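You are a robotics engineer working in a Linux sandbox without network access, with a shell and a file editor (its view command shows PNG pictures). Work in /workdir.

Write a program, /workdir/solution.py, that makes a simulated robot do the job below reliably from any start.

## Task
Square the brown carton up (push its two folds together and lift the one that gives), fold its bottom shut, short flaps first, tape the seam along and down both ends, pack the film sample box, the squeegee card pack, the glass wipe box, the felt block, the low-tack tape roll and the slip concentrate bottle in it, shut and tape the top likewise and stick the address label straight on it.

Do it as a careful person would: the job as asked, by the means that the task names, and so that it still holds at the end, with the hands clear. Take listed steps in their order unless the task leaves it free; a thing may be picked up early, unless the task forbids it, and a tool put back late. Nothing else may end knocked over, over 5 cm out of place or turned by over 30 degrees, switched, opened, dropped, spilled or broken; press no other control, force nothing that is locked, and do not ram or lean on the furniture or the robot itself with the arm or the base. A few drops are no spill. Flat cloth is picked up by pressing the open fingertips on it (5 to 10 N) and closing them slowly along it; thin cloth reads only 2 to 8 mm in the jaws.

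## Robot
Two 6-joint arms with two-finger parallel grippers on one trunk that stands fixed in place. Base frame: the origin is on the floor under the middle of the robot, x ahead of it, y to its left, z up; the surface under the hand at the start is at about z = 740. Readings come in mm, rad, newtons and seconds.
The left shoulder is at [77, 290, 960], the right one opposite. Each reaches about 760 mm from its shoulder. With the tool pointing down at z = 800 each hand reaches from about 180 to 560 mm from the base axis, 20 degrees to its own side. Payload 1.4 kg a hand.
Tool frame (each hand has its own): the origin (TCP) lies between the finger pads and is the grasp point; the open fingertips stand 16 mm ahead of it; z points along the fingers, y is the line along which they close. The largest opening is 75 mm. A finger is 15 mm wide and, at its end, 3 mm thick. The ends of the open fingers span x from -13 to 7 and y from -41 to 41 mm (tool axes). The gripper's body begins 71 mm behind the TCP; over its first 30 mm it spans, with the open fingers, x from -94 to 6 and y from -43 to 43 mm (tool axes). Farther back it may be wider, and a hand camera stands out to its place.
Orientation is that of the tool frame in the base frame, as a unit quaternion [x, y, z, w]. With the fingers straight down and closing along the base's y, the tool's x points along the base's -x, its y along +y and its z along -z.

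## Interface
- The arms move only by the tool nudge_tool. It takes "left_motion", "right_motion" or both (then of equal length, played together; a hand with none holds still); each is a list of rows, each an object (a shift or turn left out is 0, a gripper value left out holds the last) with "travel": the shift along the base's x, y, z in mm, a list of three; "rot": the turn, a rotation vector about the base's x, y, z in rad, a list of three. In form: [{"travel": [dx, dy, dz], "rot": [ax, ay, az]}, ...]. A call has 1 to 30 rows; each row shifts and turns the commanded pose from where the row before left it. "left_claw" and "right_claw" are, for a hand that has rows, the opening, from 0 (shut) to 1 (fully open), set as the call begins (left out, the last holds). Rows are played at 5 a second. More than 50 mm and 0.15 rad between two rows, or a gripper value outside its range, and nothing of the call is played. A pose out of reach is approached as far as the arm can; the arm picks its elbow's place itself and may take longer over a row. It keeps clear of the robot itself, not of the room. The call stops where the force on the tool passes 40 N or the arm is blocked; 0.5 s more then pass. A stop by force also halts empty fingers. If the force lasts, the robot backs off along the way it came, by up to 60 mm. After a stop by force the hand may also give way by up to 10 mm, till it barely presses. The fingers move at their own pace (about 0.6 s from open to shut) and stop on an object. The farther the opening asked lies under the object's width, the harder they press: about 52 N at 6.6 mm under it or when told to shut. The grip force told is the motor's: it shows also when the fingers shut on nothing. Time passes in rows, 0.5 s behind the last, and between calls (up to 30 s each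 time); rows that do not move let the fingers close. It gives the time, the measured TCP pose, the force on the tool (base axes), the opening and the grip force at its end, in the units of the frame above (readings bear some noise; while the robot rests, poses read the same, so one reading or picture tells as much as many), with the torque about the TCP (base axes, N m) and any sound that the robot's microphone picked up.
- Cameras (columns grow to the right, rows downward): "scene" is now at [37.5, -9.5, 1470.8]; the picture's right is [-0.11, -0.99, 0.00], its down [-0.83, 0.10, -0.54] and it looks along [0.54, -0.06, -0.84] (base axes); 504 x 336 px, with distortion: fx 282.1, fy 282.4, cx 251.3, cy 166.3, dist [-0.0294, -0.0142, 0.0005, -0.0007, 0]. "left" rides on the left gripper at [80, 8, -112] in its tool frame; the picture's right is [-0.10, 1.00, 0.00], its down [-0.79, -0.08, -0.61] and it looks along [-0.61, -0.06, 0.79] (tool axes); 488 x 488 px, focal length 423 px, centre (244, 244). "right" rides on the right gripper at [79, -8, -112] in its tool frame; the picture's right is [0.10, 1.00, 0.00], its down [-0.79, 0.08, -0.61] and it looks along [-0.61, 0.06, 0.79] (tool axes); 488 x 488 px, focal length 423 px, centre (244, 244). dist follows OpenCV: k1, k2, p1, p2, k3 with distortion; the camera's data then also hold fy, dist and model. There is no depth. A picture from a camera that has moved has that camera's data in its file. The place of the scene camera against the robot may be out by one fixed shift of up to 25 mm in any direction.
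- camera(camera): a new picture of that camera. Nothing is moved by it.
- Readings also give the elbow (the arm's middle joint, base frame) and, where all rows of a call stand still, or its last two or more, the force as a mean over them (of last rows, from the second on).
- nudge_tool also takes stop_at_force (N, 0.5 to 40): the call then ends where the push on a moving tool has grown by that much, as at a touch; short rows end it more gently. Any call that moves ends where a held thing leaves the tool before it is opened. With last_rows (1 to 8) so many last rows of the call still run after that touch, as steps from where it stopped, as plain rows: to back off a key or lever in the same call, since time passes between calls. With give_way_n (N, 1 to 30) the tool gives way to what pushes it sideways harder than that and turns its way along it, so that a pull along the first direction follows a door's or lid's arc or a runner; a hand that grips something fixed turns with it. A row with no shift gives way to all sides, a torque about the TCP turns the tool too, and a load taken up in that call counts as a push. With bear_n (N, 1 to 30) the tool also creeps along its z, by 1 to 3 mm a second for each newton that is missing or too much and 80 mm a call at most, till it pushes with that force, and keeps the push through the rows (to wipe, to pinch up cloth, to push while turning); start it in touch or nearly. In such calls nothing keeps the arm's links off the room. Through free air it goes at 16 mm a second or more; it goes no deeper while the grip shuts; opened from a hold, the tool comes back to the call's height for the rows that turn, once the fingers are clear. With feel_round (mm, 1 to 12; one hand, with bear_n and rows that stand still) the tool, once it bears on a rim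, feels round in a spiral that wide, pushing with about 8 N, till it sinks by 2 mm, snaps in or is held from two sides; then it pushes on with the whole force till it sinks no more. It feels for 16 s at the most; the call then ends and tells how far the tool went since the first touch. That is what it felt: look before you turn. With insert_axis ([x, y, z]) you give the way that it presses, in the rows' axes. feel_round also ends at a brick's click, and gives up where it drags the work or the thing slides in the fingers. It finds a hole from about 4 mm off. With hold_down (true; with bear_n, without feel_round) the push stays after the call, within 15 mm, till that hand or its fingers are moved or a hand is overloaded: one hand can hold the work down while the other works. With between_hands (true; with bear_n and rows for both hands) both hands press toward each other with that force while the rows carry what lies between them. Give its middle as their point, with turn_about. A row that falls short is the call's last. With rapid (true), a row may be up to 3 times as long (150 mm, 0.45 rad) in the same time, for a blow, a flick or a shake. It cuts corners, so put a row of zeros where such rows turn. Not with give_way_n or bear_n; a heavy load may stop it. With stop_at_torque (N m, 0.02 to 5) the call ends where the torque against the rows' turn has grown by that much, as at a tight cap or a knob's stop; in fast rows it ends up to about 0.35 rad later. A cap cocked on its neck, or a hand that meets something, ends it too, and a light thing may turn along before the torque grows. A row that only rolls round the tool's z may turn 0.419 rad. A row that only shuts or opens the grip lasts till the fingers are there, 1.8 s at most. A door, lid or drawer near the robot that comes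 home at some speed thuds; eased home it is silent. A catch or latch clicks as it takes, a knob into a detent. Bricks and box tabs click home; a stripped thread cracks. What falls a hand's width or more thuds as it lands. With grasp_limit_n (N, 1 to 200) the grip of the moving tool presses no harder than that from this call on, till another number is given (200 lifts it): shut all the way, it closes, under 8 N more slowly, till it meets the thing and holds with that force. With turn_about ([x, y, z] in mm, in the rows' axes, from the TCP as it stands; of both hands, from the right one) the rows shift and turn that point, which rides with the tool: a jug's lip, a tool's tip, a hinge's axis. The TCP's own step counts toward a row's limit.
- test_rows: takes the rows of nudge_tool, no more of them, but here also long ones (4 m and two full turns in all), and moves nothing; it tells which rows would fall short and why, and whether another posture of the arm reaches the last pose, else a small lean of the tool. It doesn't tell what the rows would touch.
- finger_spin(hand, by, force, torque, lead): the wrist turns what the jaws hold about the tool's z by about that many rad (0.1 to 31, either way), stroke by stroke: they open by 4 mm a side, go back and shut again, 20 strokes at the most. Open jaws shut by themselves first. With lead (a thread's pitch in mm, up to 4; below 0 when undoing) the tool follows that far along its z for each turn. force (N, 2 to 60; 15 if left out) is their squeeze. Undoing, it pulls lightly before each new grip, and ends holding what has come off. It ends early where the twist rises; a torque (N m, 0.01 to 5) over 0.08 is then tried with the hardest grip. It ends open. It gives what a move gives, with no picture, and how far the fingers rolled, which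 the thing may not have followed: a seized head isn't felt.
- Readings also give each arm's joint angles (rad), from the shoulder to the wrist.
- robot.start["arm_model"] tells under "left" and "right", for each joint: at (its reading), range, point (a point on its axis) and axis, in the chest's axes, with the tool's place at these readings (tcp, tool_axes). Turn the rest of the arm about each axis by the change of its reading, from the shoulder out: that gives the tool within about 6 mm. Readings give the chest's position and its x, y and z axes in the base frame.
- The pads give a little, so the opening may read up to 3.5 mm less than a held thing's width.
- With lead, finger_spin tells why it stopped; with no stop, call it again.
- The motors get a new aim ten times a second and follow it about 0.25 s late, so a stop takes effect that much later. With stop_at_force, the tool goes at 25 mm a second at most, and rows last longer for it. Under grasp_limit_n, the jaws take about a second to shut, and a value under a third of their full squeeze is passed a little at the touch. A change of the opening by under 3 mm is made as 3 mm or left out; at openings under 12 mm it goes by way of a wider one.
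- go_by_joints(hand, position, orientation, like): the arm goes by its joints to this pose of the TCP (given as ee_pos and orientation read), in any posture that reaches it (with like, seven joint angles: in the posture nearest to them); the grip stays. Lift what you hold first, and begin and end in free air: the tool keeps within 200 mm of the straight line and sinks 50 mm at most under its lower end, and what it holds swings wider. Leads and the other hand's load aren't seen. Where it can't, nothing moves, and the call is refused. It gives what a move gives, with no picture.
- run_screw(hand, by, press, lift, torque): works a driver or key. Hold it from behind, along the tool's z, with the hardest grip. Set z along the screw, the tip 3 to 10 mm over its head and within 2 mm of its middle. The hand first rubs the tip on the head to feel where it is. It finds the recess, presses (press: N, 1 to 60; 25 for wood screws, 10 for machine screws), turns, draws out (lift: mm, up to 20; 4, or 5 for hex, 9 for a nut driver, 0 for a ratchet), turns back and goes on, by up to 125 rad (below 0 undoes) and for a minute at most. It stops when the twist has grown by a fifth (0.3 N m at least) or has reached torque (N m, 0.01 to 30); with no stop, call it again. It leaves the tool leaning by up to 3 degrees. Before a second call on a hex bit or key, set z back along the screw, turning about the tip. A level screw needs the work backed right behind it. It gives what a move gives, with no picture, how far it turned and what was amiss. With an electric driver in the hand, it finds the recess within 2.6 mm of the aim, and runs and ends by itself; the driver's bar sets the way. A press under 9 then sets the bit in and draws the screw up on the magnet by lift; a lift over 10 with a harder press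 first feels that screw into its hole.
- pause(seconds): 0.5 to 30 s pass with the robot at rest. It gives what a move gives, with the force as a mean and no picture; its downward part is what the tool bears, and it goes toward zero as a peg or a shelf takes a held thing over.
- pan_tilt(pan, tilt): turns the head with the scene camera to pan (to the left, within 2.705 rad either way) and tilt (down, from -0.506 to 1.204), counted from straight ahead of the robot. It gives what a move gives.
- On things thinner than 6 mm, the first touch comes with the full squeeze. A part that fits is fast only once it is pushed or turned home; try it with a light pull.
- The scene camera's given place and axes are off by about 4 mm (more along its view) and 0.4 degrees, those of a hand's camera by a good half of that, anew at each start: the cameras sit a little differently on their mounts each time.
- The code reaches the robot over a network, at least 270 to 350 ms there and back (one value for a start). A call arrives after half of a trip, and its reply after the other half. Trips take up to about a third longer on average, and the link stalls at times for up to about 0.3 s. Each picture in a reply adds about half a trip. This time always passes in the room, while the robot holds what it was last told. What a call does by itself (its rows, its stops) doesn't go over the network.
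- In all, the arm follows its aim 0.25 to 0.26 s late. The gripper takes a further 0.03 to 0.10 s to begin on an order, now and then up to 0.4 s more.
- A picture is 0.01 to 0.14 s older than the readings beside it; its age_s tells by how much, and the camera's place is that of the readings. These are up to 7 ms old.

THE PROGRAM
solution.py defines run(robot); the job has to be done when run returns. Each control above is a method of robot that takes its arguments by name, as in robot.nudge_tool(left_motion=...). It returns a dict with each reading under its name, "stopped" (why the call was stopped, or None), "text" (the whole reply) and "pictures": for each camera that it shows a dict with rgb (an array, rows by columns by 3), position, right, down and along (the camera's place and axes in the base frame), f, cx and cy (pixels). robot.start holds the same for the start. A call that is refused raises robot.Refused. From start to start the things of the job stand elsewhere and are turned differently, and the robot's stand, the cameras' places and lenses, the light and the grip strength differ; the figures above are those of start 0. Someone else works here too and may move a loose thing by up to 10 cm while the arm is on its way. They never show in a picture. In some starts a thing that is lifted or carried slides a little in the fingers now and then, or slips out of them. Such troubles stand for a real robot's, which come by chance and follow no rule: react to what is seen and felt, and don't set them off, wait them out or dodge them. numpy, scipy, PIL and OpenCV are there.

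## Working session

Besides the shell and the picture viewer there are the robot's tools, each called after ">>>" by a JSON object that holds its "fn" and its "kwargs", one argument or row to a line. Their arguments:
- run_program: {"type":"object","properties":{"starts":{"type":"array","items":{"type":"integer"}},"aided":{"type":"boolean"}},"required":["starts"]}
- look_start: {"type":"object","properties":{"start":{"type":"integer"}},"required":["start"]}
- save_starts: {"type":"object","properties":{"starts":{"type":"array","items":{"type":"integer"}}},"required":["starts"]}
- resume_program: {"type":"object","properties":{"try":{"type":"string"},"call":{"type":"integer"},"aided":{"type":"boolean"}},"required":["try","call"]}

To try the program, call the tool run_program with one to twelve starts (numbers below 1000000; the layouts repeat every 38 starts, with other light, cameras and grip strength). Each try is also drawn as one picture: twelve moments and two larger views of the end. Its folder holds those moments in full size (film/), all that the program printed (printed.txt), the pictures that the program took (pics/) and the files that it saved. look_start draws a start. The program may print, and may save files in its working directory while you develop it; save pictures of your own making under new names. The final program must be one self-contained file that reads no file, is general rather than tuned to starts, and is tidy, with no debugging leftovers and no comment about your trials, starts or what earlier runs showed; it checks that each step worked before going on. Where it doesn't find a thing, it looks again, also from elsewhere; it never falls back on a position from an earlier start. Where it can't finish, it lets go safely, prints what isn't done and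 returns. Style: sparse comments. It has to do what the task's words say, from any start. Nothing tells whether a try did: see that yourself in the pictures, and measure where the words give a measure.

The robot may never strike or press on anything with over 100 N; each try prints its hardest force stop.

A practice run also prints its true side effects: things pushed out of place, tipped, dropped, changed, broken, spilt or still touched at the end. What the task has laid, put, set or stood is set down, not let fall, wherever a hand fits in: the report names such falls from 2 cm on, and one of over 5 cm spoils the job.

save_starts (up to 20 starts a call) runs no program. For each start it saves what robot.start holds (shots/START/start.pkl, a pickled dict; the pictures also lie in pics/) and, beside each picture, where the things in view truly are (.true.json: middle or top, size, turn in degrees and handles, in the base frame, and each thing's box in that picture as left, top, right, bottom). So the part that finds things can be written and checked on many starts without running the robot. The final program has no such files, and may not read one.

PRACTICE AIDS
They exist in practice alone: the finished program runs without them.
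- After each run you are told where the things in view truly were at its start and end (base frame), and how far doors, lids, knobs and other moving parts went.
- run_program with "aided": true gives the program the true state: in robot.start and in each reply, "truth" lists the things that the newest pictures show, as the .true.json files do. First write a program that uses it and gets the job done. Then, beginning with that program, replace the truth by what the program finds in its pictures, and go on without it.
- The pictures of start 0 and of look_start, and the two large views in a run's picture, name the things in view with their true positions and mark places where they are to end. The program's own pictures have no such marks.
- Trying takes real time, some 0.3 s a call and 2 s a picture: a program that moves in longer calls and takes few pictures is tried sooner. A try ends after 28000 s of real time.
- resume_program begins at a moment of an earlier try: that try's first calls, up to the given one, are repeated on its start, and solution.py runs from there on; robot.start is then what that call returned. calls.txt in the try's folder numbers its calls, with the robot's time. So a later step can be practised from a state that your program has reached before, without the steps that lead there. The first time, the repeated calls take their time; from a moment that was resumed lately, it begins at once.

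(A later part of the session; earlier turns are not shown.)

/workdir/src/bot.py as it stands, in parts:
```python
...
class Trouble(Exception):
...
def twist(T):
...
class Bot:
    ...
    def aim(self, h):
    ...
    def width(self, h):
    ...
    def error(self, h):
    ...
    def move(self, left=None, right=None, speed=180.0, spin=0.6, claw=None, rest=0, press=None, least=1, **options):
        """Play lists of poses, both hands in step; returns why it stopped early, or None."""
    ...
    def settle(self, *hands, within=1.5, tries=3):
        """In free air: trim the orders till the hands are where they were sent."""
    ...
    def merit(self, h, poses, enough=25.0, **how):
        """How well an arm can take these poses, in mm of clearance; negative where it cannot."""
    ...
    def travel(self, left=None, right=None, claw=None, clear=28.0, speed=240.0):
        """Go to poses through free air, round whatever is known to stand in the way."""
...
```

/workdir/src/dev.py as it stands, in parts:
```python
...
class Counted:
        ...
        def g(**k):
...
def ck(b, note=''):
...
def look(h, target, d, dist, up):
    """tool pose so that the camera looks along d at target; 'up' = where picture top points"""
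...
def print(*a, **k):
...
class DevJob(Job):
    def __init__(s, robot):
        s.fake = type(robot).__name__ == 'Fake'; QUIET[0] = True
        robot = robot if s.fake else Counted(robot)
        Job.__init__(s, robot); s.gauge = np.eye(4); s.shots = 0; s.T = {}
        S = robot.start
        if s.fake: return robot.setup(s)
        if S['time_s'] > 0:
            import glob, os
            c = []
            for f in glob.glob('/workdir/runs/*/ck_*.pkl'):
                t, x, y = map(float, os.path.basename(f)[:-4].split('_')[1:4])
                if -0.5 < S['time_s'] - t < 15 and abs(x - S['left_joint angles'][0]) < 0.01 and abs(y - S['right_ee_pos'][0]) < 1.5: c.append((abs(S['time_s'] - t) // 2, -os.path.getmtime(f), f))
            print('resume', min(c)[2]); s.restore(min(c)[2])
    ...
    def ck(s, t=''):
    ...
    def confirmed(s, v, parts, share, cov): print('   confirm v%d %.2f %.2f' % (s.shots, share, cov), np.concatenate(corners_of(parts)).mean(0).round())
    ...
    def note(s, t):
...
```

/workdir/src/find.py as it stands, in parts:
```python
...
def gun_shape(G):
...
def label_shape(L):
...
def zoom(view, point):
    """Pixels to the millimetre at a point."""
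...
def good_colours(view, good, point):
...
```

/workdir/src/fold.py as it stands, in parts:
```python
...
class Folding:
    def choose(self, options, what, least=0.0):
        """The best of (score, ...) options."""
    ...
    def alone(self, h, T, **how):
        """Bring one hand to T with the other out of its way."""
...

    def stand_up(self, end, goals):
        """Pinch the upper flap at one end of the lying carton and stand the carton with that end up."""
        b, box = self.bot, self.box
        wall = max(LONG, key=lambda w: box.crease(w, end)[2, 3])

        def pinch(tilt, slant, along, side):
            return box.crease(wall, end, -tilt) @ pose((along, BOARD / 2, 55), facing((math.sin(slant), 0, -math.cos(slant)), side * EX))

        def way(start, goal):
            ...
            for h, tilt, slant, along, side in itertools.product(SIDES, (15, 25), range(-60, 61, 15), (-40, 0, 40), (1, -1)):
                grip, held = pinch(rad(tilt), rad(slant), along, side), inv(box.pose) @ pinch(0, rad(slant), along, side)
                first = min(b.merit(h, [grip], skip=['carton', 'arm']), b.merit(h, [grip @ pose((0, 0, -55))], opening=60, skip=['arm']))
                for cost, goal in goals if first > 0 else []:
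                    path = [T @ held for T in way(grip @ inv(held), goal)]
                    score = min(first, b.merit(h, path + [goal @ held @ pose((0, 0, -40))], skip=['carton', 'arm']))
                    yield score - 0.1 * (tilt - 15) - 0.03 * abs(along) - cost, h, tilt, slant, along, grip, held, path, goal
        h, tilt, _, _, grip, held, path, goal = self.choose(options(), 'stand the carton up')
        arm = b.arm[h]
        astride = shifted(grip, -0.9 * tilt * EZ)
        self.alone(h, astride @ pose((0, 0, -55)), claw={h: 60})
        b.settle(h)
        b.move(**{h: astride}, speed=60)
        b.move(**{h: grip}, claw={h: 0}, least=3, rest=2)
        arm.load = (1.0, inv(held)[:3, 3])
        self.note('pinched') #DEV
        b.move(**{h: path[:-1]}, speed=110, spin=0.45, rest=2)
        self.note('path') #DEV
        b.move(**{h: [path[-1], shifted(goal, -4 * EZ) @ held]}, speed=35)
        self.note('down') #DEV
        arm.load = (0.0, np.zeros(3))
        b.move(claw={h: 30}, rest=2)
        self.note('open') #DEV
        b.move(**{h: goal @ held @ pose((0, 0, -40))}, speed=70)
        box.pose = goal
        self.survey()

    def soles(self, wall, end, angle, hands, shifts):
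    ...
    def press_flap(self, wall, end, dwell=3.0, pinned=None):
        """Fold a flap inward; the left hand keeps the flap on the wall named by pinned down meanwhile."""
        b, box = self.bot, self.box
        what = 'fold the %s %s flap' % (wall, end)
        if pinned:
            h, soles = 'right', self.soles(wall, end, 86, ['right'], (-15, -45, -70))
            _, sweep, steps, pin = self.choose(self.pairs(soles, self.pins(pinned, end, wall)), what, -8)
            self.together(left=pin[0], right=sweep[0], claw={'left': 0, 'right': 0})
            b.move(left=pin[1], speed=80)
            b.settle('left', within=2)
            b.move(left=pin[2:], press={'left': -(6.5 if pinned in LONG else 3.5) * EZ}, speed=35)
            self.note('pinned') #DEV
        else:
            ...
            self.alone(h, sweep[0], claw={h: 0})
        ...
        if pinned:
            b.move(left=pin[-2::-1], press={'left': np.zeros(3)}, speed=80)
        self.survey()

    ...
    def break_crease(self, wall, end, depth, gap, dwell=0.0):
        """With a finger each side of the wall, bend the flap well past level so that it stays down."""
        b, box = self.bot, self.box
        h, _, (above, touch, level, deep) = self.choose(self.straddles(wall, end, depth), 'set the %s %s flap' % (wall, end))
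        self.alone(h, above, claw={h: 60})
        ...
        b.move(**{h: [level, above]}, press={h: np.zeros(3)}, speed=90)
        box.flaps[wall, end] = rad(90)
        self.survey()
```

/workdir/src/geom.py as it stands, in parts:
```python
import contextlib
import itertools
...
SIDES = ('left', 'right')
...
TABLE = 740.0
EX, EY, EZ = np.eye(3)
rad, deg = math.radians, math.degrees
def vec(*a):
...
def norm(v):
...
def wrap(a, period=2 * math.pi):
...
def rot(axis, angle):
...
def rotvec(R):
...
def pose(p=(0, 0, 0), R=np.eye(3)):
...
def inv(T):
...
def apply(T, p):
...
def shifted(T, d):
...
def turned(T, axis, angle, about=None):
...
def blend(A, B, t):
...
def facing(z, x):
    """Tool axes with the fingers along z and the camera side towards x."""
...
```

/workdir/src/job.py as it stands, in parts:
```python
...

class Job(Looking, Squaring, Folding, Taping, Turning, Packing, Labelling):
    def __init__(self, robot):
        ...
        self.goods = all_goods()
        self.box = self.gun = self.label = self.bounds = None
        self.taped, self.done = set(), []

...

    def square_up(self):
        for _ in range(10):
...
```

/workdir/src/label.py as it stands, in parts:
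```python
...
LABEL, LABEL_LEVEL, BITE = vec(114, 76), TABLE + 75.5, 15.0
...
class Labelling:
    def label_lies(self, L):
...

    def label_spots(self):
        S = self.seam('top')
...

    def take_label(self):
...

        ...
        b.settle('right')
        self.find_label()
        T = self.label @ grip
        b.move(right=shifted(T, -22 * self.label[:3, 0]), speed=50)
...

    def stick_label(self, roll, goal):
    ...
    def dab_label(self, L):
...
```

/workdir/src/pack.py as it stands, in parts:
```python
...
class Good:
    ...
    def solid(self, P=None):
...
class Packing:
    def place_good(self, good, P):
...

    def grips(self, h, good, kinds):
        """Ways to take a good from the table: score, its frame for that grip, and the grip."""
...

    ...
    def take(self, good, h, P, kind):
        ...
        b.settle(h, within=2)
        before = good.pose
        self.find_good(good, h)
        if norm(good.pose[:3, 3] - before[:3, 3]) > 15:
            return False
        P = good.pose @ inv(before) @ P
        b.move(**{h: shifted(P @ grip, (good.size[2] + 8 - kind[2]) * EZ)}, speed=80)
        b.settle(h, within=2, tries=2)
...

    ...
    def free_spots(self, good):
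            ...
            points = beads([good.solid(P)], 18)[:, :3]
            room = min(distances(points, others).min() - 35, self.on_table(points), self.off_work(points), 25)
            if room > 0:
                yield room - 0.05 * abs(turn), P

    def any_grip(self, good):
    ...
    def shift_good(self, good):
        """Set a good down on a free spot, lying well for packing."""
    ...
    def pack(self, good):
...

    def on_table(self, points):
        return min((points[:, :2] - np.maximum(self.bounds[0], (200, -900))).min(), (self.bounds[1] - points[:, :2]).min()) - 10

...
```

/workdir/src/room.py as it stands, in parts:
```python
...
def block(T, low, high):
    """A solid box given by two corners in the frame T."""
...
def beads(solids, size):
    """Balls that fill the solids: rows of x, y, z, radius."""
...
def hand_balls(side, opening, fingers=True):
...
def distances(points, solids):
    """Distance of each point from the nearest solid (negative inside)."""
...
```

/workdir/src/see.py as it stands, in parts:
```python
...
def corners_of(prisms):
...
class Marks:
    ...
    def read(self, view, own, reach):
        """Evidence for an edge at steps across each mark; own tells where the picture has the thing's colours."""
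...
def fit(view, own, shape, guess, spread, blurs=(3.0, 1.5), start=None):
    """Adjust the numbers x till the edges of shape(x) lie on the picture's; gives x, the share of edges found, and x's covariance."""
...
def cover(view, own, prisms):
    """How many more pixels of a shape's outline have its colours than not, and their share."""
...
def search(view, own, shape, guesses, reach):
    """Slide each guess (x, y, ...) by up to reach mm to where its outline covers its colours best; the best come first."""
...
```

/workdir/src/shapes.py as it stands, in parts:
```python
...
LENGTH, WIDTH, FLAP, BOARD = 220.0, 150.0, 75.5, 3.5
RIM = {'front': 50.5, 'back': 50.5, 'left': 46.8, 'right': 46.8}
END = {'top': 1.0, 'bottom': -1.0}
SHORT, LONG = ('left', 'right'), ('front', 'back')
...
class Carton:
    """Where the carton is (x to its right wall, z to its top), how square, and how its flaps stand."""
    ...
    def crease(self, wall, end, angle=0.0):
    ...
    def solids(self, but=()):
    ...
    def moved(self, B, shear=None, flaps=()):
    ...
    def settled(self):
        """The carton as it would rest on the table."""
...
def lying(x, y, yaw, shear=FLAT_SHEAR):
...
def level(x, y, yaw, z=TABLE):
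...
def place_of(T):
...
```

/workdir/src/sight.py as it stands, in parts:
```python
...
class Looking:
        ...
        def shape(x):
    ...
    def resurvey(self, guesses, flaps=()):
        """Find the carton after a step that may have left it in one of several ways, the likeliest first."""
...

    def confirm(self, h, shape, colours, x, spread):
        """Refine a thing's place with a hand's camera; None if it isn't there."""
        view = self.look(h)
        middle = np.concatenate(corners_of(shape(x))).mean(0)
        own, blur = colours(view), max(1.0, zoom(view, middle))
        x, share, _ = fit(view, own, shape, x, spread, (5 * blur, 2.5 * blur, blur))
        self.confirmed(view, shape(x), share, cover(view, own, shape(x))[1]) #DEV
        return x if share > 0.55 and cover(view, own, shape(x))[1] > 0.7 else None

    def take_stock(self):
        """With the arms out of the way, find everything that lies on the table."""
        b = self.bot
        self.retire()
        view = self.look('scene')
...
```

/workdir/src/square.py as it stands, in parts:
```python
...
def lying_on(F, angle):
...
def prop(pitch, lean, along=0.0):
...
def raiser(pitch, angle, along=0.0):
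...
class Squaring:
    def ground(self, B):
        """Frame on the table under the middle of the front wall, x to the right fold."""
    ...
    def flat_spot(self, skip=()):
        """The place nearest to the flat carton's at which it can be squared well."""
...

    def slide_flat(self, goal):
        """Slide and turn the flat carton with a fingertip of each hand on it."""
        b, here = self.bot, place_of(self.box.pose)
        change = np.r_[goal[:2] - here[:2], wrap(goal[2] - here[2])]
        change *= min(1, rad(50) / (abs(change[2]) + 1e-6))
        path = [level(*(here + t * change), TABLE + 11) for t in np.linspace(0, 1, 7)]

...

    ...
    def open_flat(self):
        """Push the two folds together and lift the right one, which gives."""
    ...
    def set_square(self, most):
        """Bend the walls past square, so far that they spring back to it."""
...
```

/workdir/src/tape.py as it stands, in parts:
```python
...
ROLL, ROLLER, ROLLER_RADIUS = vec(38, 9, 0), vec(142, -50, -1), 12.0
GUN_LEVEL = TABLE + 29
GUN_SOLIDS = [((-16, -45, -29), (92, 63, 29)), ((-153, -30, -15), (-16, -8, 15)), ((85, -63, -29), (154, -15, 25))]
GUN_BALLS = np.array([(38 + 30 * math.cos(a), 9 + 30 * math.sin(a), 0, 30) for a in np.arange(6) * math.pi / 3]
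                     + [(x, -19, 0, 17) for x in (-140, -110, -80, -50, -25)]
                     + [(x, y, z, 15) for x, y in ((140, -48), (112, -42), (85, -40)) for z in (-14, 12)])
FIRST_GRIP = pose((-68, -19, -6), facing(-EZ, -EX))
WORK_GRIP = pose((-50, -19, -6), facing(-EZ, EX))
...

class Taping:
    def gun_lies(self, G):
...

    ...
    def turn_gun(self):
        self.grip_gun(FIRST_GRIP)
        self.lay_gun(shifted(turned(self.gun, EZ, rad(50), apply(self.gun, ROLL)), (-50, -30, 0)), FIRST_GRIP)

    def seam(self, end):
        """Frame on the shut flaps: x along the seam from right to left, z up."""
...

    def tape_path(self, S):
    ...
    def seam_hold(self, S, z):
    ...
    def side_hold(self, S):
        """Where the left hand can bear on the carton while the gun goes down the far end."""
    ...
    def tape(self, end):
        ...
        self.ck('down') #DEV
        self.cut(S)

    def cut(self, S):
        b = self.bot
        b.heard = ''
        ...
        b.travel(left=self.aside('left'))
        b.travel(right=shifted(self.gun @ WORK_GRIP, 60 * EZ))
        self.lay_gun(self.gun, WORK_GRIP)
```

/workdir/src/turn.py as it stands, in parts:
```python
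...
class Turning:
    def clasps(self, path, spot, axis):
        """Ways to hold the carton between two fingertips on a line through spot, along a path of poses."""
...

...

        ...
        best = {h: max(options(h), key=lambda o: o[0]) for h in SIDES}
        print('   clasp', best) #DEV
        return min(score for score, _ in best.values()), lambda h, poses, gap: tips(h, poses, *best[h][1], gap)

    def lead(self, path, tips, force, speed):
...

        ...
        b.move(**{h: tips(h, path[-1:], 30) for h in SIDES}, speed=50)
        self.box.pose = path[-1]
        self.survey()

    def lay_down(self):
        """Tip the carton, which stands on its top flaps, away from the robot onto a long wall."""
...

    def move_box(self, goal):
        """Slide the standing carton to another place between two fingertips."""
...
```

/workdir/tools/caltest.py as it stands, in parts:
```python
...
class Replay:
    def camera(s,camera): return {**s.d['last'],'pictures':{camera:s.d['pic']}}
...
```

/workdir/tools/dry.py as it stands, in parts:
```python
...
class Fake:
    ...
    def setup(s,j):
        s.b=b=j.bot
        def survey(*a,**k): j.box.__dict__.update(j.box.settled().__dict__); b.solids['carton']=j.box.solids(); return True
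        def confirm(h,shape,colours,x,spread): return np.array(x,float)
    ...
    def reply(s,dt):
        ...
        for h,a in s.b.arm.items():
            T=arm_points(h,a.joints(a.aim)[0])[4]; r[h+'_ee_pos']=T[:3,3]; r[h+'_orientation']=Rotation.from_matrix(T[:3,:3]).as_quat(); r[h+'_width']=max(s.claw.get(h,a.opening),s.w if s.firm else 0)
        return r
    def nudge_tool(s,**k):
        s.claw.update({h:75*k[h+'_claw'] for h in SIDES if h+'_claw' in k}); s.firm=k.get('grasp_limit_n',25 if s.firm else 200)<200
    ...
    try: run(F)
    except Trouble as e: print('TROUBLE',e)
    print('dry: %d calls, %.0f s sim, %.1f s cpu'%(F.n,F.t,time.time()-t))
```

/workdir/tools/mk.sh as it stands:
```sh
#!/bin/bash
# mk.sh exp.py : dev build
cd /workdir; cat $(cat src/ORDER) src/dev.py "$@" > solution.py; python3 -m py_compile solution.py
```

```bash
cd /workdir
cat > src/plan.py <<'EOF'


# ---------------------------------------------------------------- laying out the work

def standing(x, y, yaw, end):
    """The square carton on the table with one end up; with the top up its bottom is shut."""
    box = Carton(level(x, y, yaw) @ pose(R=rot(EY, math.pi * (end == 'bottom'))), math.pi / 2)
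    box.flaps.update({(wall, 'bottom'): math.pi / 2 * (end == 'top') for wall in RIM})
    return box.settled()


def lazy_best(rough, exact):
    """The best of (bound, item) options by a costly score that never exceeds the bound."""
    best = (-1e3, None)
    for bound, item in sorted(rough, key=lambda o: -o[0])[:60]:
        if bound > best[0]:
            best = max(best, (exact(bound, item), item), key=lambda o: o[0])
    return best


class Planning:
    @contextlib.contextmanager
    def supposing(self, box, without=(), gun=False):
        """Plan as if the carton stood elsewhere and the named things were gone, or the gun in the hand."""
        b, arm = self.bot, self.bot.arm['right']
        kept = self.box, b.solids, arm.holds
        self.box, arm.holds = box, gun_balls(WORK_GRIP) if gun else arm.holds
        b.solids = {**{name: group for name, group in b.solids.items() if name not in without}, 'carton': box.solids()}
        try:
            yield
        finally:
            self.box, b.solids, arm.holds = kept

    def on_table(self, points):
        return min((points[:, :2] - np.maximum(self.bounds[0], (200, -900))).min(), (self.bounds[1] - points[:, :2]).min()) - 10

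    def standing_room(self, box, overhang):
        points = beads(box.solids(), 50)[:, :3]
        fixed = [solid for name in ('poster', 'feeder') for solid in self.bot.solids.get(name, [])]
        return min(distances(points, fixed).min() - 25, self.on_table(points) + overhang, 25)

    def choose_spots(self):
        """Choose where the carton is to stand for folding and taping, and where for packing."""
        b, loose = self.bot, ['gun'] + [good.name for good in self.goods]

        def taping(spot, thorough):
            scores = []
            for end in END:
                with self.supposing(standing(*spot, end), loose, gun=True):
                    S = self.seam(end)
                    scores += [b.merit('right', self.tape_path(S), skip=['arm', 'carton'], opening=22), self.standing_room(self.box, 40)]
                    if thorough:
                        scores += [max(o[0] for o in self.side_hold(S)) + 8, b.merit('left', [self.seam_hold(S, 80)], skip=['arm', 'carton'])]
            return min(scores) - 0.05 * norm((spot - (440, -70, rad(138))) * (1, 1, 250))
        spots = [vec(x, y, rad(a)) for x in range(400, 521, 20) for y in range(-150, 11, 20) for a in (124, 131, 138, 145)]
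        self.tape_spot, = self.choose([lazy_best([(taping(spot, False), spot) for spot in spots], lambda _, spot: taping(spot, True))], 'tape the carton here', -10)

        def packing():
            for bearing in np.radians(range(-44, -14, 3)):
                spot = vec(60 + 413 * math.cos(bearing), 300 + 413 * math.sin(bearing), bearing + math.pi)
                yield self.standing_room(standing(*spot, 'top'), 75) - 0.3 * abs(deg(bearing) + 39), spot
        self.pack_spot, = self.choose(packing(), 'pack the carton here', -15)
        self.flat_goal = self.flat_spot(loose[1:])
        print('   spots', self.flat_goal * (1, 1, 57.3), self.tape_spot * (1, 1, 57.3), self.pack_spot * (1, 1, 57.3)) #DEV

    def work_zone(self):
        """Balls that fill the room which the carton and the hands have yet to sweep."""
        boxes, stations, balls = [standing(*self.pack_spot, 'top')], [self.tape_spot], []
        if self.box.shear < rad(70):
            here, F = place_of(self.box.pose), self.ground(lying(*self.flat_goal).pose)
            boxes += [lying(*(here + t * self.flat_change(self.flat_goal))) for t in np.linspace(0, 1, 5)] + [lying_on(F, a) for a in (90, 140)]
            stations.append(F[:3, 3])
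            for h, T in (('left', prop(8, 25)), ('left', prop(8, 40)), ('left', shifted(prop(8, 40), (-35, 0, 12))), ('right', raiser(16, 2))):
                hand = hand_balls(h, 0)
                balls.append(np.c_[apply(F @ T, hand[:, :3]), hand[:, 3]])
        if 'top' not in self.done and self.upper_end() != 'top':
            boxes += [standing(*(self.tape_spot + t * (self.pack_spot - self.tape_spot)), 'top') for t in (0.3, 0.6)]
            balls.append([(*spot[:2], TABLE + 50, 160) for spot in np.linspace(stations[0], stations[-1], 4)])
        return np.concatenate(balls + [beads(box.solids(), 30) for box in boxes])

    def off_work(self, solids):
        return (distances(self.zone[:, :3], solids) - self.zone[:, 3]).min() - 12

    def clear_table(self):
        """Move those goods aside that lie in the carton's way, or that the left hand could not get at later."""
        given_up = collections.Counter()
        for _ in range(20):
            self.zone, amiss = self.work_zone(), []
            for good in self.goods:
                others = [other.name for other in self.goods if other is not good]
                with self.supposing(standing(*self.pack_spot, 'top'), others):
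                    remote = self.any_grip(good)[0] < -6
                if given_up[good.name] < 3 and (remote or self.off_work([good.solid()]) < 0):
                    amiss.append((min(self.any_grip(good)[0], 0) + 0.02 * good.pose[1, 3] - 100 * given_up[good.name], good))
            if not amiss:
                return
            good = max(amiss, key=lambda o: o[0])[1]
            print('   clearing', good.name, good.pose[:2, 3]) #DEV
            try:
                self.shift_good(good)
            except Trouble as why:
                print('   clearing failed:', why) #DEV
                given_up[good.name] += 1
EOF
python3 - <<'EOF'
s=open('src/ORDER').read().replace('src/job.py','src/plan.py src/job.py'); open('src/ORDER','w').write(s)
s=open('src/geom.py').read(); print(s[:400])
s=open('src/square.py').read()
s=s.replace("""    def slide_flat(self, goal):""","""    def flat_change(self, goal):
        change = goal - place_of(self.box.pose)
        return np.r_[change[:2], wrap(change[2])]

    def slide_flat(self, goal):""")
s=s.replace("""        change = np.r_[goal[:2] - here[:2], wrap(goal[2] - here[2])]
        change *=""","""        change = self.flat_change(goal)
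        change *=""")
open('src/square.py','w').write(s)

s=open('src/pack.py').read()
s=s[:s.index("\n    def on_table(self")]
s=s.replace("""            room = min(distances(points, others).min() - 35, self.on_table(points), self.off_work(points), 25)
            if room > 0:""","""            room = min(distances(points, others).min() - 35, self.on_table(points), self.off_work([good.solid(P)]) - 8, 25)
            if room > 0:""")
s=s.replace("""        before = good.pose
        self.find_good(good, h)
        if norm(good.pose[:3, 3] - before[:3, 3]) > 15:
            return False
""","""        before = good.pose
        if not self.find_good(good, h):
            return False
""")
s=s.replace("""        self.find_good(good, h)
        off = good.pose[:3, 3] - before
        if norm(off) > 15:
            return
""","""        if not self.find_good(good, h):
            return
        off = good.pose[:3, 3] - before
""")
s=s.replace("""    def grips(self, h, good, kinds):""","""    def find_good(self, good, h):
        \"\"\"Look at a good from close by; True if it lies about where it was thought to.\"\"\"
        before = place_of(good.pose)
        x = self.confirm(h, lambda x: good.shape(level(*x)), lambda view: good_colours(view, good, good.pose[:3, 3]),
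                         before, (8, 8, 1e-3 if good.is_round else 0.1))
        if x is not None:
            self.place_good(good, level(*x))
        return x is not None and norm((x - before) * (1, 1, 60)) < 15

    def grips(self, h, good, kinds):""")
open('src/pack.py','w').write(s)

s=open('src/sight.py').read()
a=s.index("    def confirm(self"); z=s.index("    def take_stock")
s=s[:a]+'''    def confirm(self, h, shape, colours, x, spread):
        """Refine a thing's place with a hand's camera. If it isn't there, take stock anew and give None."""
        view = self.look(h)
        own, blur = colours(view), max(1.0, zoom(view, np.concatenate(corners_of(shape(x))).mean(0)))
        fits = [fit(view, own, shape, start, spread, (5 * blur, 2.5 * blur, blur)) for start in [x] + search(view, own, shape, [x], 50)]
        x, share, _ = max(fits, key=lambda f: f[1] + cover(view, own, shape(f[0]))[1])
        self.confirmed(view, shape(x), share, cover(view, own, shape(x))[1]) #DEV
        if share > 0.55 and cover(view, own, shape(x))[1] > 0.7:
            return x
        self.take_stock()
        return None

'''+s[z:]
open('src/sight.py','w').write(s)

s=open('src/tape.py').read()
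a=s.index("class Taping:"); z=s.index("    def seam(self")
s=s[:a]+'''def gun_balls(grip):
    return np.c_[apply(inv(grip), GUN_BALLS[:, :3]), GUN_BALLS[:, 3]]


def gun_solids(G):
    return [block(G, *corners) for corners in GUN_SOLIDS]


class Taping:
    def gun_lies(self, G):
        self.gun, self.bot.solids['gun'] = G, gun_solids(G)

    def find_gun(self):
        before = place_of(self.gun)
        x = self.confirm('right', lambda x: gun_shape(level(*x, GUN_LEVEL)), gun_colours, before, (6, 6, 0.05))
        if x is not None:
            self.gun_lies(level(*x, GUN_LEVEL))
        return x is not None and norm((x - before) * (1, 1, 100)) < 20

    def gun_merit(self, G, grip):
        return self.bot.merit('right', [G @ grip, shifted(G @ grip, 60 * EZ)], skip=['arm', 'gun', 'table'], opening=60)

    def grip_gun(self, grip):
        """Take the gun by its handle; False if it was not where it should be."""
        b, arm = self.bot, self.bot.arm['right']
        self.alone('right', shifted(self.gun @ grip, 60 * EZ), claw={'right': 60})
        b.settle('right')
        if not self.find_gun():
            return False
        b.move(right=shifted(self.gun @ grip, 30 * EZ), speed=80)
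        b.move(right=self.gun @ grip, speed=80)
        b.settle('right', within=2, tries=1)
        b.move(claw={'right': 0}, rest=3)
        self.note('gun gripped w%.1f' % b.width('right')) #DEV
        if abs(b.width('right') - 21.5) > 3 or norm(b.error('right')) > 10:
            b.move(claw={'right': 60}, rest=2)
            b.move(right=shifted(self.gun @ grip, 60 * EZ))
            return False
        arm.load, arm.holds = (4.3, apply(inv(grip), (20, 0, 0))), gun_balls(grip)
        del b.solids['gun']
        b.move(right=shifted(self.gun @ grip, 45 * EZ), speed=60)
        return True

    def lay_gun(self, G, grip):
        b, arm = self.bot, self.bot.arm['right']
        b.travel(right=shifted(G @ grip, 45 * EZ), speed=160)
        b.move(right=shifted(G @ grip, 22 * EZ), speed=80)
        b.settle('right', within=2.5, tries=1)
        b.move(right=G @ grip, speed=40)
        arm.load, arm.holds = (0.0, np.zeros(3)), np.zeros((0, 4))
        b.move(right=G @ grip, rest=1)
        b.move(claw={'right': 60}, rest=2)
        b.move(right=shifted(G @ grip, 60 * EZ), speed=120)
        self.gun_lies(G)

    def gun_spots(self):
        """Places near the gun's own from which it can be taken the other way round."""
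        others = [s for name, group in self.bot.solids.items() if name != 'gun' for s in group]
        for turn, dx, dy in itertools.product(range(35, 96, 10), (-80, -50, -20, 10), (-90, -60, -30, 0, 30)):
            G = shifted(turned(self.gun_home, EZ, rad(turn), apply(self.gun_home, ROLL)), (dx, dy, 0))
            points = beads(gun_solids(G), 25)[:, :3]
            room = min(distances(points, others).min() - 25, self.on_table(points) + 15, self.off_work(gun_solids(G)), 20)
            if room > -5:
                yield min(room, self.gun_merit(G, FIRST_GRIP), self.gun_merit(G, WORK_GRIP)) - 0.03 * (turn + norm((dx + 50, dy + 30))), turn, dx, dy, G

    def take_gun(self):
        """Get the gun into the hand ready for taping, turning it on the table first if need be."""
        for _ in range(8):
            if self.gun_merit(self.gun, WORK_GRIP) > 0:
                if self.grip_gun(WORK_GRIP):
                    return
            elif self.grip_gun(FIRST_GRIP):
                self.gun_home = self.gun if self.gun_home is None else self.gun_home
                self.lay_gun(self.choose(self.gun_spots(), 'turn the tape gun', -8)[-1], FIRST_GRIP)
        raise Trouble('could not take the tape gun')

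    def return_gun(self):
        for _ in range(5):
            if abs(twist(inv(self.gun_home) @ self.gun) * (1, 1, 1, 150, 150, 150)).max() < 15:
                return
            if self.grip_gun(FIRST_GRIP):
                self.lay_gun(self.gun_home, FIRST_GRIP)
                self.find_gun()
        raise Trouble('could not put the tape gun back')

'''+s[z:]
s=s.replace("""        b.travel(right=shifted(self.gun @ WORK_GRIP, 60 * EZ))
        self.lay_gun""","""        self.lay_gun""")
open('src/tape.py','w').write(s)

s=open('src/label.py').read()
s=s.replace("""    def label_spots(self):""","""    def find_label(self):
        before = place_of(self.label)
        x = self.confirm('right', lambda x: label_shape(level(*x, LABEL_LEVEL)), paper, before, (5, 5, 0.04))
        if x is not None:
            self.label_lies(level(*x, LABEL_LEVEL))
        return x is not None and norm((x - before) * (1, 1, 100)) < 12

    def label_spots(self):""")
s=s.replace("""        self.find_label()
        T =""","""        if not self.find_label():
            return None
        T =""")
open('src/label.py','w').write(s)

s=open('src/job.py').read()
s=s.replace("class Job(Looking, Squaring, Folding, Taping, Turning, Packing, Labelling):","class Job(Looking, Planning, Squaring, Folding, Taping, Turning, Packing, Labelling):")
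s=s.replace("self.box = self.gun = self.label = self.bounds = None","self.box = self.gun = self.gun_home = self.label = self.bounds = None")
s=s[:s.index("    def square_up")]+'''    def upper_end(self):
        return next((end for end in END if END[end] * self.box.pose[2, 2] > 0.7), None)

    def square_up(self):
        for _ in range(10):
            shear = deg(self.box.shear)
            if shear > 79:
                return
            if shear > 32:
                self.set_square(140)
                continue
            goal = self.flat_spot()
            if shear < 10 and norm(self.flat_change(goal) * (1, 1, 150)) > 20:
                self.slide_flat(goal)
            else:
                self.open_flat()
        raise Trouble('the carton does not stay square')

    def set_up(self, end, spot):
        """Get the carton to stand on a spot with one end up."""
        for _ in range(8):
            if self.upper_end() == end:
                return
            if self.upper_end():
                self.lay_down()
            else:
                offsets = [vec(0, 0, 0), vec(0, 0, -0.14), vec(-20, 0, 0), vec(15, -15, -0.14)]
                self.stand_up(end, [(0.25 * norm(d * (1, 1, 150)), standing(*(spot + d + (0, 0, half)), end).pose) for d in offsets for half in (0, math.pi)])
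        raise Trouble('could not stand the carton up')

    def bring(self, spot):
        for _ in range(4):
            change = spot - place_of(self.box.pose)
            change[2] = wrap(change[2], math.pi)
            if norm(change * (1, 1, 150)) < 20:
                return
            self.move_box(shifted(turned(self.box.pose, EZ, change[2]), (*change[:2], 0)))

    def shut(self, end):
        box = self.box
        near, far = sorted(SHORT, key=lambda w: -box.crease(w, end)[1, 3])
        first, second = sorted(LONG, key=lambda w: box.crease(w, end)[0, 3])
        for wall in (far, near):
            self.press_flap(wall, end, dwell=2)
        self.break_crease(far, end, 30 if end == 'top' else 36, 22, dwell=6)
        self.ck('short ' + end) #DEV
        self.press_flap(first, end, pinned=near)
        self.press_flap(second, end, pinned=first)

    def seal(self, end):
        self.take_gun()
        self.ck('gun ' + end) #DEV
        self.tape(end)

    def put_label(self):
        for _ in range(4):
            held = self.take_label()
            if held:
                self.stick_label(*held)
                self.dab_label(held[1])
                return
        raise Trouble('could not take the label')

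    def steps(self):
        yield 'look round', self.begin
        yield 'plan the work', self.choose_spots
        yield 'make room', self.clear_table
        yield 'square the carton up', self.square_up
        yield 'stand it bottom up', lambda: self.set_up('bottom', self.tape_spot)
        yield 'fold the bottom', lambda: self.shut('bottom')
        yield 'tape the bottom', lambda: self.seal('bottom')
        yield 'turn it over', lambda: self.set_up('top', self.pack_spot)
        for good in self.goods:
            yield good.name, lambda good=good: self.pack(good)
        yield 'move it to be taped', lambda: self.bring(self.tape_spot)
        yield 'fold the top', lambda: self.shut('top')
        yield 'tape the top', lambda: self.seal('top')
        yield 'put the tape gun back', self.return_gun
        yield 'address label', self.put_label
        yield 'clear the hands', self.retire

    def work(self, until=None):
        for name, step in self.steps():
            if name not in self.done:
                step()
                self.done.append(name)
                self.ck(name) #DEV
            if name == until: return #DEV
'''
open('src/job.py','w').write(s)
s=open('src/geom.py').read()
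if 'import collections' not in s: s=s.replace('import contextlib','import collections\nimport contextlib'); open('src/geom.py','w').write(s)

s=open('src/fold.py').read()
s=s.replace("""        box.pose = goal
        self.survey()
""","""        self.resurvey([box.moved(goal), box.moved(box.pose)])
""")
s=s.replace("""            b.move(left=pin[-2::-1], press={'left': np.zeros(3)}, speed=80)
        self.survey()""","""            b.move(left=pin[-2::-1], press={'left': np.zeros(3)}, speed=80)
        self.resurvey([box], [(wall, end)])""")
s=s.replace("""        box.flaps[wall, end] = rad(90)
        self.survey()""","""        box.flaps[wall, end] = rad(85)
        self.resurvey([box], [(wall, end)])""")
open('src/fold.py','w').write(s)
s=open('src/tape.py').read()
s=s.replace("""        self.cut(S)
""","""        self.cut(S)
        self.taped.add(end)
        self.resurvey([box])
""")
open('src/tape.py','w').write(s)
s=open('src/turn.py').read()
s=s.replace("""        self.box.pose = path[-1]
        self.survey()""","""        self.resurvey([self.box.moved(path[-1]), self.box.moved(path[0])])""")
open('src/turn.py','w').write(s)
s=open('src/dev.py').read()
s=s.replace("        if s.fake: return\n        b = s.bot; L = b.last\n        d = dict(arm","        if s.fake: return print('CK', t, '%.0fs' % s.bot.last['time_s'], 'cpu %.0f' % time.process_time())\n        b = s.bot; L = b.last\n        d = dict(arm")
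open('src/dev.py','w').write(s)
EOF
cat > exp/full.py <<'EOF'
def run(robot):
    j=DevJob(robot); j.work()
EOF
tools/mk.sh exp/full.py && time python3 tools/dry.py 15 | cut -c1-200
```

```text
import contextlib
import itertools
import math
import re
import numpy as np
import cv2
from scipy import ndimage, optimize
from scipy.spatial.transform import Rotation

SIDES = ('left', 'right')
SIGN = {'left': 1.0, 'right': -1.0}
OTHER = {'left': 'right', 'right': 'left'}
TABLE = 740.0
EX, EY, EZ = np.eye(3)
rad, deg = math.radians, math.degrees


def vec(*a):
    return np.array(a, float)


def 
== 15
CK look round 4s cpu 1
   choose tape the carton here [22.48]
   choose pack the carton here [24.7]
   flat spot 18.6 [445.  -40.   -1.6] [445.  -40.   -1.6]
   spots [445. -40. -90.] [440. -30. 145.] [385.4  45.7 142. ]
CK plan the work 4s cpu 6
   clearing glass wipe box [629. 127.]
   choose reach the glass wipe box [11.65, 'left']
   clearing glass wipe box [508.8 206.2]
   choose put the glass wipe box down [25.0]
   clearing glass wipe box [508.8 206.2]
   choose put the glass wipe box down [25.0]
   clearing glass wipe box [508.8 206.2]
   choose put the glass wipe box down [25.0]
   clearing glass wipe box [508.8 206.2]
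   choose put the glass wipe box down [25.0]
   clearing glass wipe box [508.8 206.2]
   choose put the glass wipe box down [25.0]
   clearing glass wipe box [508.8 206.2]
   choose put the glass wipe box down [25.0]
   clearing glass wipe box [508.8 206.2]
   choose put the glass wipe box down [25.0]
   clearing glass wipe box [508.8 206.2]
   choose put the glass wipe box down [25.0]
   clearing glass wipe box [508.8 206.2]
   choose put the glass wipe box down [25.0]
   clearing glass wipe box [508.8 206.2]
   choose put the glass wipe box down [25.0]
   clearing glass wipe box [508.8 206.2]
   choose put the glass wipe box down [25.0]
   clearing glass wipe box [508.8 206.2]
   choose put the glass wipe box down [25.0]
   clearing glass wipe box [508.8 206.2]
   choose put the glass wipe box down [25.0]
   clearing glass wipe box [508.8 206.2]
   choose put the glass wipe box down [25.0]
   clearing glass wipe box [508.8 206.2]
   choose put the glass wipe box down [25.0]
   clearing glass wipe box [508.8 206.2]
   choose put the glass wipe box down [25.0]
   clearing glass wipe box [508.8 206.2]
   choose put the glass wipe box down [25.0]
   clearing glass wipe box [508.8 206.2]
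   choose put the glass wipe box down [25.0]
   clearing glass wipe box [508.8 206.2]
   choose put the glass wipe box down [25.0]
CK make room 193s cpu 16
   flat spot 15.779363416962417 [445.  -40.   -1.6] [350.  -90.   -1.6]
   choose slide the carton [14.0]
   flat spot 25.0 [350.  -90.   -1.6] [350.  -90.   -1.6]
CK square the carton up 265s cpu 22
   choose stand the carton up [8.73, 'left', 25, 45, 0]
CK stand it bottom up 289s cpu 24
   choose fold the right bottom flap [0.27, 'right', 200, 30]
   choose fold the left bottom flap [1.58, 'right', 160, -30]
TROUBLE found no way to set the right bottom flap (-1)
dry: 174 calls, 324 s sim, 24.5 s cpu
real	0m25.190s
user	0m25.212s
sys	0m0.080s
```

```bash
cd /workdir && python3 - <<'EOF'
s=open('tools/dry.py').read()
s=s.replace("r[h+'_width']=max(s.claw.get(h,a.opening),s.w if s.firm else 0)","r[h+'_width']=s.width(h,a)")
s=s.replace("    def nudge_tool(s,**k):","""    def width(s,h,a):
        w=s.claw.get(h,a.opening); j=s.j; p=a.aim[:3,3]
        if w>0: s.held.pop(h,None); return w
        if h not in s.held:
            near=[(distances(p[None],[g.solid()])[0]+(0 if s.firm else 99),g.size[1]-1.5) for g in j.goods]+[(distances(p[None],gun_solids(j.gun))[0],21.8),(distances(p[None],j.box.solids())[0]-3,3.0)]
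            d,x=min(near); s.held[h]=x if d<8 else 0
        return s.held[h]
    def nudge_tool(s,**k):""")
s=s.replace("s.b=b=j.bot","s.b=b=j.bot; s.j=j; s.held={}")
s=s.replace("def survey(*a,**k): j.box","def survey(*a,**k): j.box")
s=s.replace("    except Trouble as e: print('TROUBLE',e)","    except Trouble as e: print('TROUBLE',e,'after',F.j.done[-1:])")
open('tools/dry.py','w').write(s)
s=open('src/fold.py').read()
s=s.replace("'set the %s %s flap' % (wall, end))","'set the %s %s flap' % (wall, end), -8)")
open('src/fold.py','w').write(s)
EOF
tools/mk.sh exp/full.py && time python3 tools/dry.py 15 | cut -c1-200
```

```text
== 15
CK look round 4s cpu 1
   choose tape the carton here [22.48]
   choose pack the carton here [24.7]
   flat spot 18.6 [445.  -40.   -1.6] [445.  -40.   -1.6]
   spots [445. -40. -90.] [440. -30. 145.] [385.4  45.7 142. ]
CK plan the work 4s cpu 7
   clearing glass wipe box [629. 127.]
   choose reach the glass wipe box [11.65, 'left']
   clearing glass wipe box [508.8 206.2]
   choose put the glass wipe box down [25.0]
CK make room 38s cpu 8
   flat spot 18.6 [445.  -40.   -1.6] [445.  -40.   -1.6]
CK square the carton up 92s cpu 11
   choose stand the carton up [17.07, 'left', 25, 30, 0]
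CK stand it bottom up 116s cpu 14
   choose fold the right bottom flap [0.27, 'right', 200, 30]
   choose fold the left bottom flap [1.58, 'right', 160, -30]
   choose set the right bottom flap [-1.42, 'right', -30]
CK short bottom 171s cpu 16
   choose fold the front bottom flap [np.float64(7.69), "(6.188767222468092, ['right', -20, 90], 15.204890994843053, (32, -20, 55, -90), np.float64(15.049448659334338))"]
   choose fold the back bottom flap [np.float64(0.17), "(-1.4928448577163396, ['right', 160, 90], 23.35, (85, 0, 55, 90), np.float64(16.624110420552974))"]
CK fold the bottom 225s cpu 19
   choose turn the tape gun [18.95, 35, -50, -30]
CK gun bottom 257s cpu 20
CK held 271s cpu 20
   choose hold the carton [23.9, 0, 120, 55, 120]
CK side 319s cpu 21
CK down 330s cpu 21
CK tape the bottom 364s cpu 22
   clasp {'left': (26.073594371154705, (65, -20, -150)), 'right': (-1.5455781053644913, (20, -40, -180))}
  !! margin right -0.23 [0.34, 1.13, 0.24, 1.76, 1.19, -1.49]
  !! margin right -0.33 [0.37, 1.16, 0.24, 1.72, 1.19, -1.46]
  !! margin right -0.39 [0.4, 1.26, 0.24, 1.61, 1.19, -1.42]
   clasp {'left': (26.073594371154705, (65, -20, -150)), 'right': (-1.5455781053644913, (20, -40, -180))}
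  !! margin right -0.39 [0.4, 1.26, 0.24, 1.61, 1.19, -1.42]
  !! margin right -0.23 [0.34, 1.13, 0.24, 1.76, 1.19, -1.49]
  !! margin right -0.33 [0.37, 1.16, 0.24, 1.72, 1.19, -1.46]
  !! margin right -0.39 [0.4, 1.26, 0.24, 1.61, 1.19, -1.42]
   clasp {'left': (26.073594371154705, (65, -20, -150)), 'right': (-1.5455781053644913, (20, -40, -180))}
  !! margin right -0.39 [0.4, 1.26, 0.24, 1.61, 1.19, -1.42]
  !! margin right -0.23 [0.34, 1.13, 0.24, 1.76, 1.19, -1.49]
  !! margin right -0.33 [0.37, 1.16, 0.24, 1.72, 1.19, -1.46]
  !! margin right -0.39 [0.4, 1.26, 0.24, 1.61, 1.19, -1.42]
   clasp {'left': (26.073594371154705, (65, -20, -150)), 'right': (-1.5455781053644913, (20, -40, -180))}
  !! margin right -0.39 [0.4, 1.26, 0.24, 1.61, 1.19, -1.42]
  !! margin right -0.23 [0.34, 1.13, 0.24, 1.76, 1.19, -1.49]
  !! margin right -0.33 [0.37, 1.16, 0.24, 1.72, 1.19, -1.46]
  !! margin right -0.39 [0.4, 1.26, 0.24, 1.61, 1.19, -1.42]
   clasp {'left': (26.073594371154705, (65, -20, -150)), 'right': (-1.5455781053644913, (20, -40, -180))}
  !! margin right -0.39 [0.4, 1.26, 0.24, 1.61, 1.19, -1.42]
  !! margin right -0.23 [0.34, 1.13, 0.24, 1.76, 1.19, -1.49]
  !! margin right -0.33 [0.37, 1.16, 0.24, 1.72, 1.19, -1.46]
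  !! margin right -0.39 [0.4, 1.26, 0.24, 1.61, 1.19, -1.42]
   clasp {'left': (26.073594371154705, (65, -20, -150)), 'right': (-1.5455781053644913, (20, -40, -180))}
  !! margin right -0.39 [0.4, 1.26, 0.24, 1.61, 1.19, -1.42]
  !! margin right -0.23 [0.34, 1.13, 0.24, 1.76, 1.19, -1.49]
  !! margin right -0.33 [0.37, 1.16, 0.24, 1.72, 1.19, -1.46]
  !! margin right -0.39 [0.4, 1.26, 0.24, 1.61, 1.19, -1.42]
   clasp {'left': (26.073594371154705, (65, -20, -150)), 'right': (-1.5455781053644913, (20, -40, -180))}
  !! margin right -0.39 [0.4, 1.26, 0.24, 1.61, 1.19, -1.42]
  !! margin right -0.23 [0.34, 1.13, 0.24, 1.76, 1.19, -1.49]
  !! margin right -0.33 [0.37, 1.16, 0.24, 1.72, 1.19, -1.46]
  !! margin right -0.39 [0.4, 1.26, 0.24, 1.61, 1.19, -1.42]
   clasp {'left': (26.073594371154705, (65, -20, -150)), 'right': (-1.5455781053644913, (20, -40, -180))}
  !! margin right -0.39 [0.4, 1.26, 0.24, 1.61, 1.19, -1.42]
  !! margin right -0.23 [0.34, 1.13, 0.24, 1.76, 1.19, -1.49]
  !! margin right -0.33 [0.37, 1.16, 0.24, 1.72, 1.19, -1.46]
  !! margin right -0.39 [0.4, 1.26, 0.24, 1.61, 1.19, -1.42]
TROUBLE could not stand the carton up after ['tape the bottom']
dry: 217 calls, 498 s sim, 41.0 s cpu
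real	0m41.621s
user	0m41.718s
sys	0m0.070s
```

```bash
cd /workdir && python3 - <<'EOF'
s=open('src/fold.py').read()
a=s.index("    def stand_up("); z=s.index("        arm = b.arm[h]\n        astride")
s=s[:a]+'''    def pinches(self, end, goals):
        """Ways to pinch the upper flap at one end of the lying carton and to stand it at one of the (cost, pose) goals."""
        b, box = self.bot, self.box
        wall = max(LONG, key=lambda w: box.crease(w, end)[2, 3])

        def pinch(tilt, slant, along, side):
            return box.crease(wall, end, -tilt) @ pose((along, BOARD / 2, 55), facing((math.sin(slant), 0, -math.cos(slant)), side * EX))

        def way(start, goal):
            inward = -(goal @ inv(box.pose) @ box.crease(wall, end))[:3, 1]
            A, B = shifted(start, 45 * EZ), shifted(goal, 30 * EZ + 25 * inward)
            return [shifted(blend(A, B, t), 45 * math.sin(math.pi * t) * EZ) for t in np.linspace(0, 1, 9)] + [shifted(goal, 12 * EZ + 18 * inward)]
        goals = [(cost, goal) for cost, goal in goals if norm(rotvec(goal @ inv(box.pose))) < 2.1]
        for h, tilt, slant, along, side in itertools.product(SIDES, (15, 25), range(-60, 61, 15), (-40, 0, 40), (1, -1)):
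            grip, held = pinch(rad(tilt), rad(slant), along, side), inv(box.pose) @ pinch(0, rad(slant), along, side)
            first = min(b.merit(h, [grip], skip=['carton', 'arm']), b.merit(h, [grip @ pose((0, 0, -55))], opening=60, skip=['arm']))
            for cost, goal in goals if first > 0 else []:
                path = [T @ held for T in way(grip @ inv(held), goal)]
                score = min(first, b.merit(h, path + [goal @ held @ pose((0, 0, -40))], skip=['carton', 'arm']))
                yield score - 0.1 * (tilt - 15) - 0.03 * abs(along) - cost, h, tilt, slant, along, grip, held, path, goal

    def stand_up(self, end, goals):
        b, box = self.bot, self.box
        h, tilt, _, _, grip, held, path, goal = self.choose(self.pinches(end, goals), 'stand the carton up', -8)
'''+s[z:]
open('src/fold.py','w').write(s)
s=open('src/turn.py').read()
a=s.index("    def lay_down("); z=s.index("    def move_box(")
s=s[:a]+'''    def tumble(self, veer, back):
        """Poses in which the carton is lifted by a pivot, swings over on it and is set down on a long wall; and that pivot."""
        B = self.box.pose
        ahead = B[:3, 1] * np.sign(B[:3, 1] @ (1, 0.5, 0))
        pivot, path = B[:3, 3] - 50 * ahead - 5 * EZ, []
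        for angle, on, up in ((0, 0, 0), (10, 6, 20), (20, 12, 37), (30, 18, 50), (40, 24, 59), (55, 30, 66), (65, 55, 50), (75, 75, 28), (90, 85, 5)):
            share = min(angle / 55, 1)
            T = turned(turned(B, np.cross(EZ, ahead), rad(angle), pivot), EZ, veer * share, pivot)
            path.append(shifted(T, (on - back * share) * rot(EZ, veer) @ ahead + up * EZ))
        return path, apply(inv(B), pivot)

    def lay_down(self):
        """Tip the carton, which stands on its top flaps, away from the robot onto a long wall."""
        path, pivot = self.tumble(0, 0)
        score, tips = self.clasps(path, pivot, EX)
        self.lead(path, tips, 11.0, 35)

'''+s[z:]
s=s.replace("        print('   clasp', best) #DEV\n","        self.clasp_note = best #DEV\n")
open('src/turn.py','w').write(s)
EOF
cat > exp/q2.py <<'EOF'
def run(robot):
    j=DevJob(robot); b=j.bot
    for spot in ((440,-30,145),(440,-70,138),(420,-110,131),(500,-90,131)):
        pk=vec(385,46,rad(142)) if spot[0]<480 else vec(440,139,rad(157))
        for veer,back in ((0,0),(0,40),(-15,0),(-15,30),(-30,0),(-30,30)):
            j.box=standing(*spot[:2],rad(spot[2]),'bottom'); j.box.flaps.update({(w,'bottom'):rad(90) for w in RIM}); b.solids={'carton':j.box.solids()}
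            path,pv=j.tumble(rad(veer),back); sc,_=j.clasps(path,pv,EX)
            j.box=j.box.moved(path[-1]).settled(); b.solids={'carton':j.box.solids()}
            o=max(j.pinches('top',[(0,standing(*(pk+(0,0,half)),'top').pose) for half in (0,math.pi)]),key=lambda o:o[0],default=[-999])
            print(spot,veer,back,{h:(round(v[0]),v[1]) for h,v in j.clasp_note.items()},'| stand',round(o[0]),o[1:5])
EOF
tools/mk.sh exp/q2.py && time python3 tools/dry.py 15 | cut -c1-200
```

```text
== 15
(440, -30, 145) 0 0 {'left': (26, (50, 0, 90)), 'right': (-3, (20, -40, 30))} | stand 10 ('left', 15, 45, 0)
(440, -30, 145) 0 40 {'left': (26, (50, 0, 90)), 'right': (-3, (20, -40, 30))} | stand 10 ('left', 15, 45, 0)
(440, -30, 145) -15 0 {'left': (26, (50, 0, 90)), 'right': (1, (20, -40, 0))} | stand 17 ('left', 25, 30, 0)
(440, -30, 145) -15 30 {'left': (26, (50, 0, 90)), 'right': (1, (20, -40, 0))} | stand 17 ('left', 25, 30, 0)
(440, -30, 145) -30 0 {'left': (26, (50, 0, 90)), 'right': (1, (20, -40, 0))} | stand 22 ('left', 25, 15, 0)
(440, -30, 145) -30 30 {'left': (26, (50, 0, 90)), 'right': (1, (20, -40, 0))} | stand 22 ('left', 25, 15, 0)
(440, -70, 138) 0 0 {'left': (27, (75, 0, -150)), 'right': (-1, (20, -20, -150))} | stand 16 ('left', 25, 30, -40)
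(440, -70, 138) 0 40 {'left': (27, (75, 0, -150)), 'right': (12, (50, -40, 30))} | stand 10 ('left', 25, 45, 0)
(440, -70, 138) -15 0 {'left': (27, (75, 0, -150)), 'right': (21, (50, -40, 0))} | stand 20 ('left', 25, 15, -40)
(440, -70, 138) -15 30 {'left': (27, (75, 0, -150)), 'right': (21, (50, -40, 0))} | stand 17 ('left', 25, 30, 0)
(440, -70, 138) -30 0 {'left': (27, (75, 0, -150)), 'right': (18, (35, -40, -30))} | stand 22 ('left', 25, 15, 0)
(440, -70, 138) -30 30 {'left': (27, (75, 0, -150)), 'right': (19, (50, -40, 0))} | stand 22 ('left', 25, 15, 0)
(420, -110, 131) 0 0 {'left': (27, (65, 0, -150)), 'right': (21, (50, -40, 0))} | stand 10 ('left', 25, 45, 0)
(420, -110, 131) 0 40 {'left': (27, (65, 0, -150)), 'right': (21, (50, -40, 0))} | stand 4 ('left', 15, 60, 0)
(420, -110, 131) -15 0 {'left': (27, (65, 0, -150)), 'right': (25, (50, -40, -60))} | stand 17 ('left', 25, 30, 0)
(420, -110, 131) -15 30 {'left': (27, (65, 0, -150)), 'right': (25, (50, -40, -60))} | stand 10 ('left', 25, 45, 0)
(420, -110, 131) -30 0 {'left': (27, (65, 0, -150)), 'right': (25, (50, -40, -60))} | stand 22 ('left', 25, 15, 0)
(420, -110, 131) -30 30 {'left': (27, (65, 0, -150)), 'right': (25, (50, -40, -60))} | stand 17 ('left', 25, 30, 0)
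(500, -90, 131) 0 0 {'left': (27, (75, 0, -180)), 'right': (-4, (20, -40, 150))} | stand 17 ('left', 25, 30, 0)
(500, -90, 131) 0 40 {'left': (27, (75, 0, -180)), 'right': (-4, (20, -40, 150))} | stand 16 ('left', 25, 30, -40)
(500, -90, 131) -15 0 {'left': (27, (75, 0, -180)), 'right': (13, (35, -40, 0))} | stand 21 ('left', 15, 15, 0)
(500, -90, 131) -15 30 {'left': (27, (75, 0, -180)), 'right': (13, (35, -40, 0))} | stand 21 ('left', 15, 15, 0)
(500, -90, 131) -30 0 {'left': (27, (75, 0, -180)), 'right': (6, (50, -40, -180))} | stand 22 ('left', 25, 15, 0)
(500, -90, 131) -30 30 {'left': (27, (75, 0, -180)), 'right': (6, (50, -40, -180))} | stand 22 ('left', 25, 15, 0)
dry: 0 calls, 0 s sim, 41.8 s cpu
real	0m42.429s
user	0m42.498s
sys	0m0.072s
```

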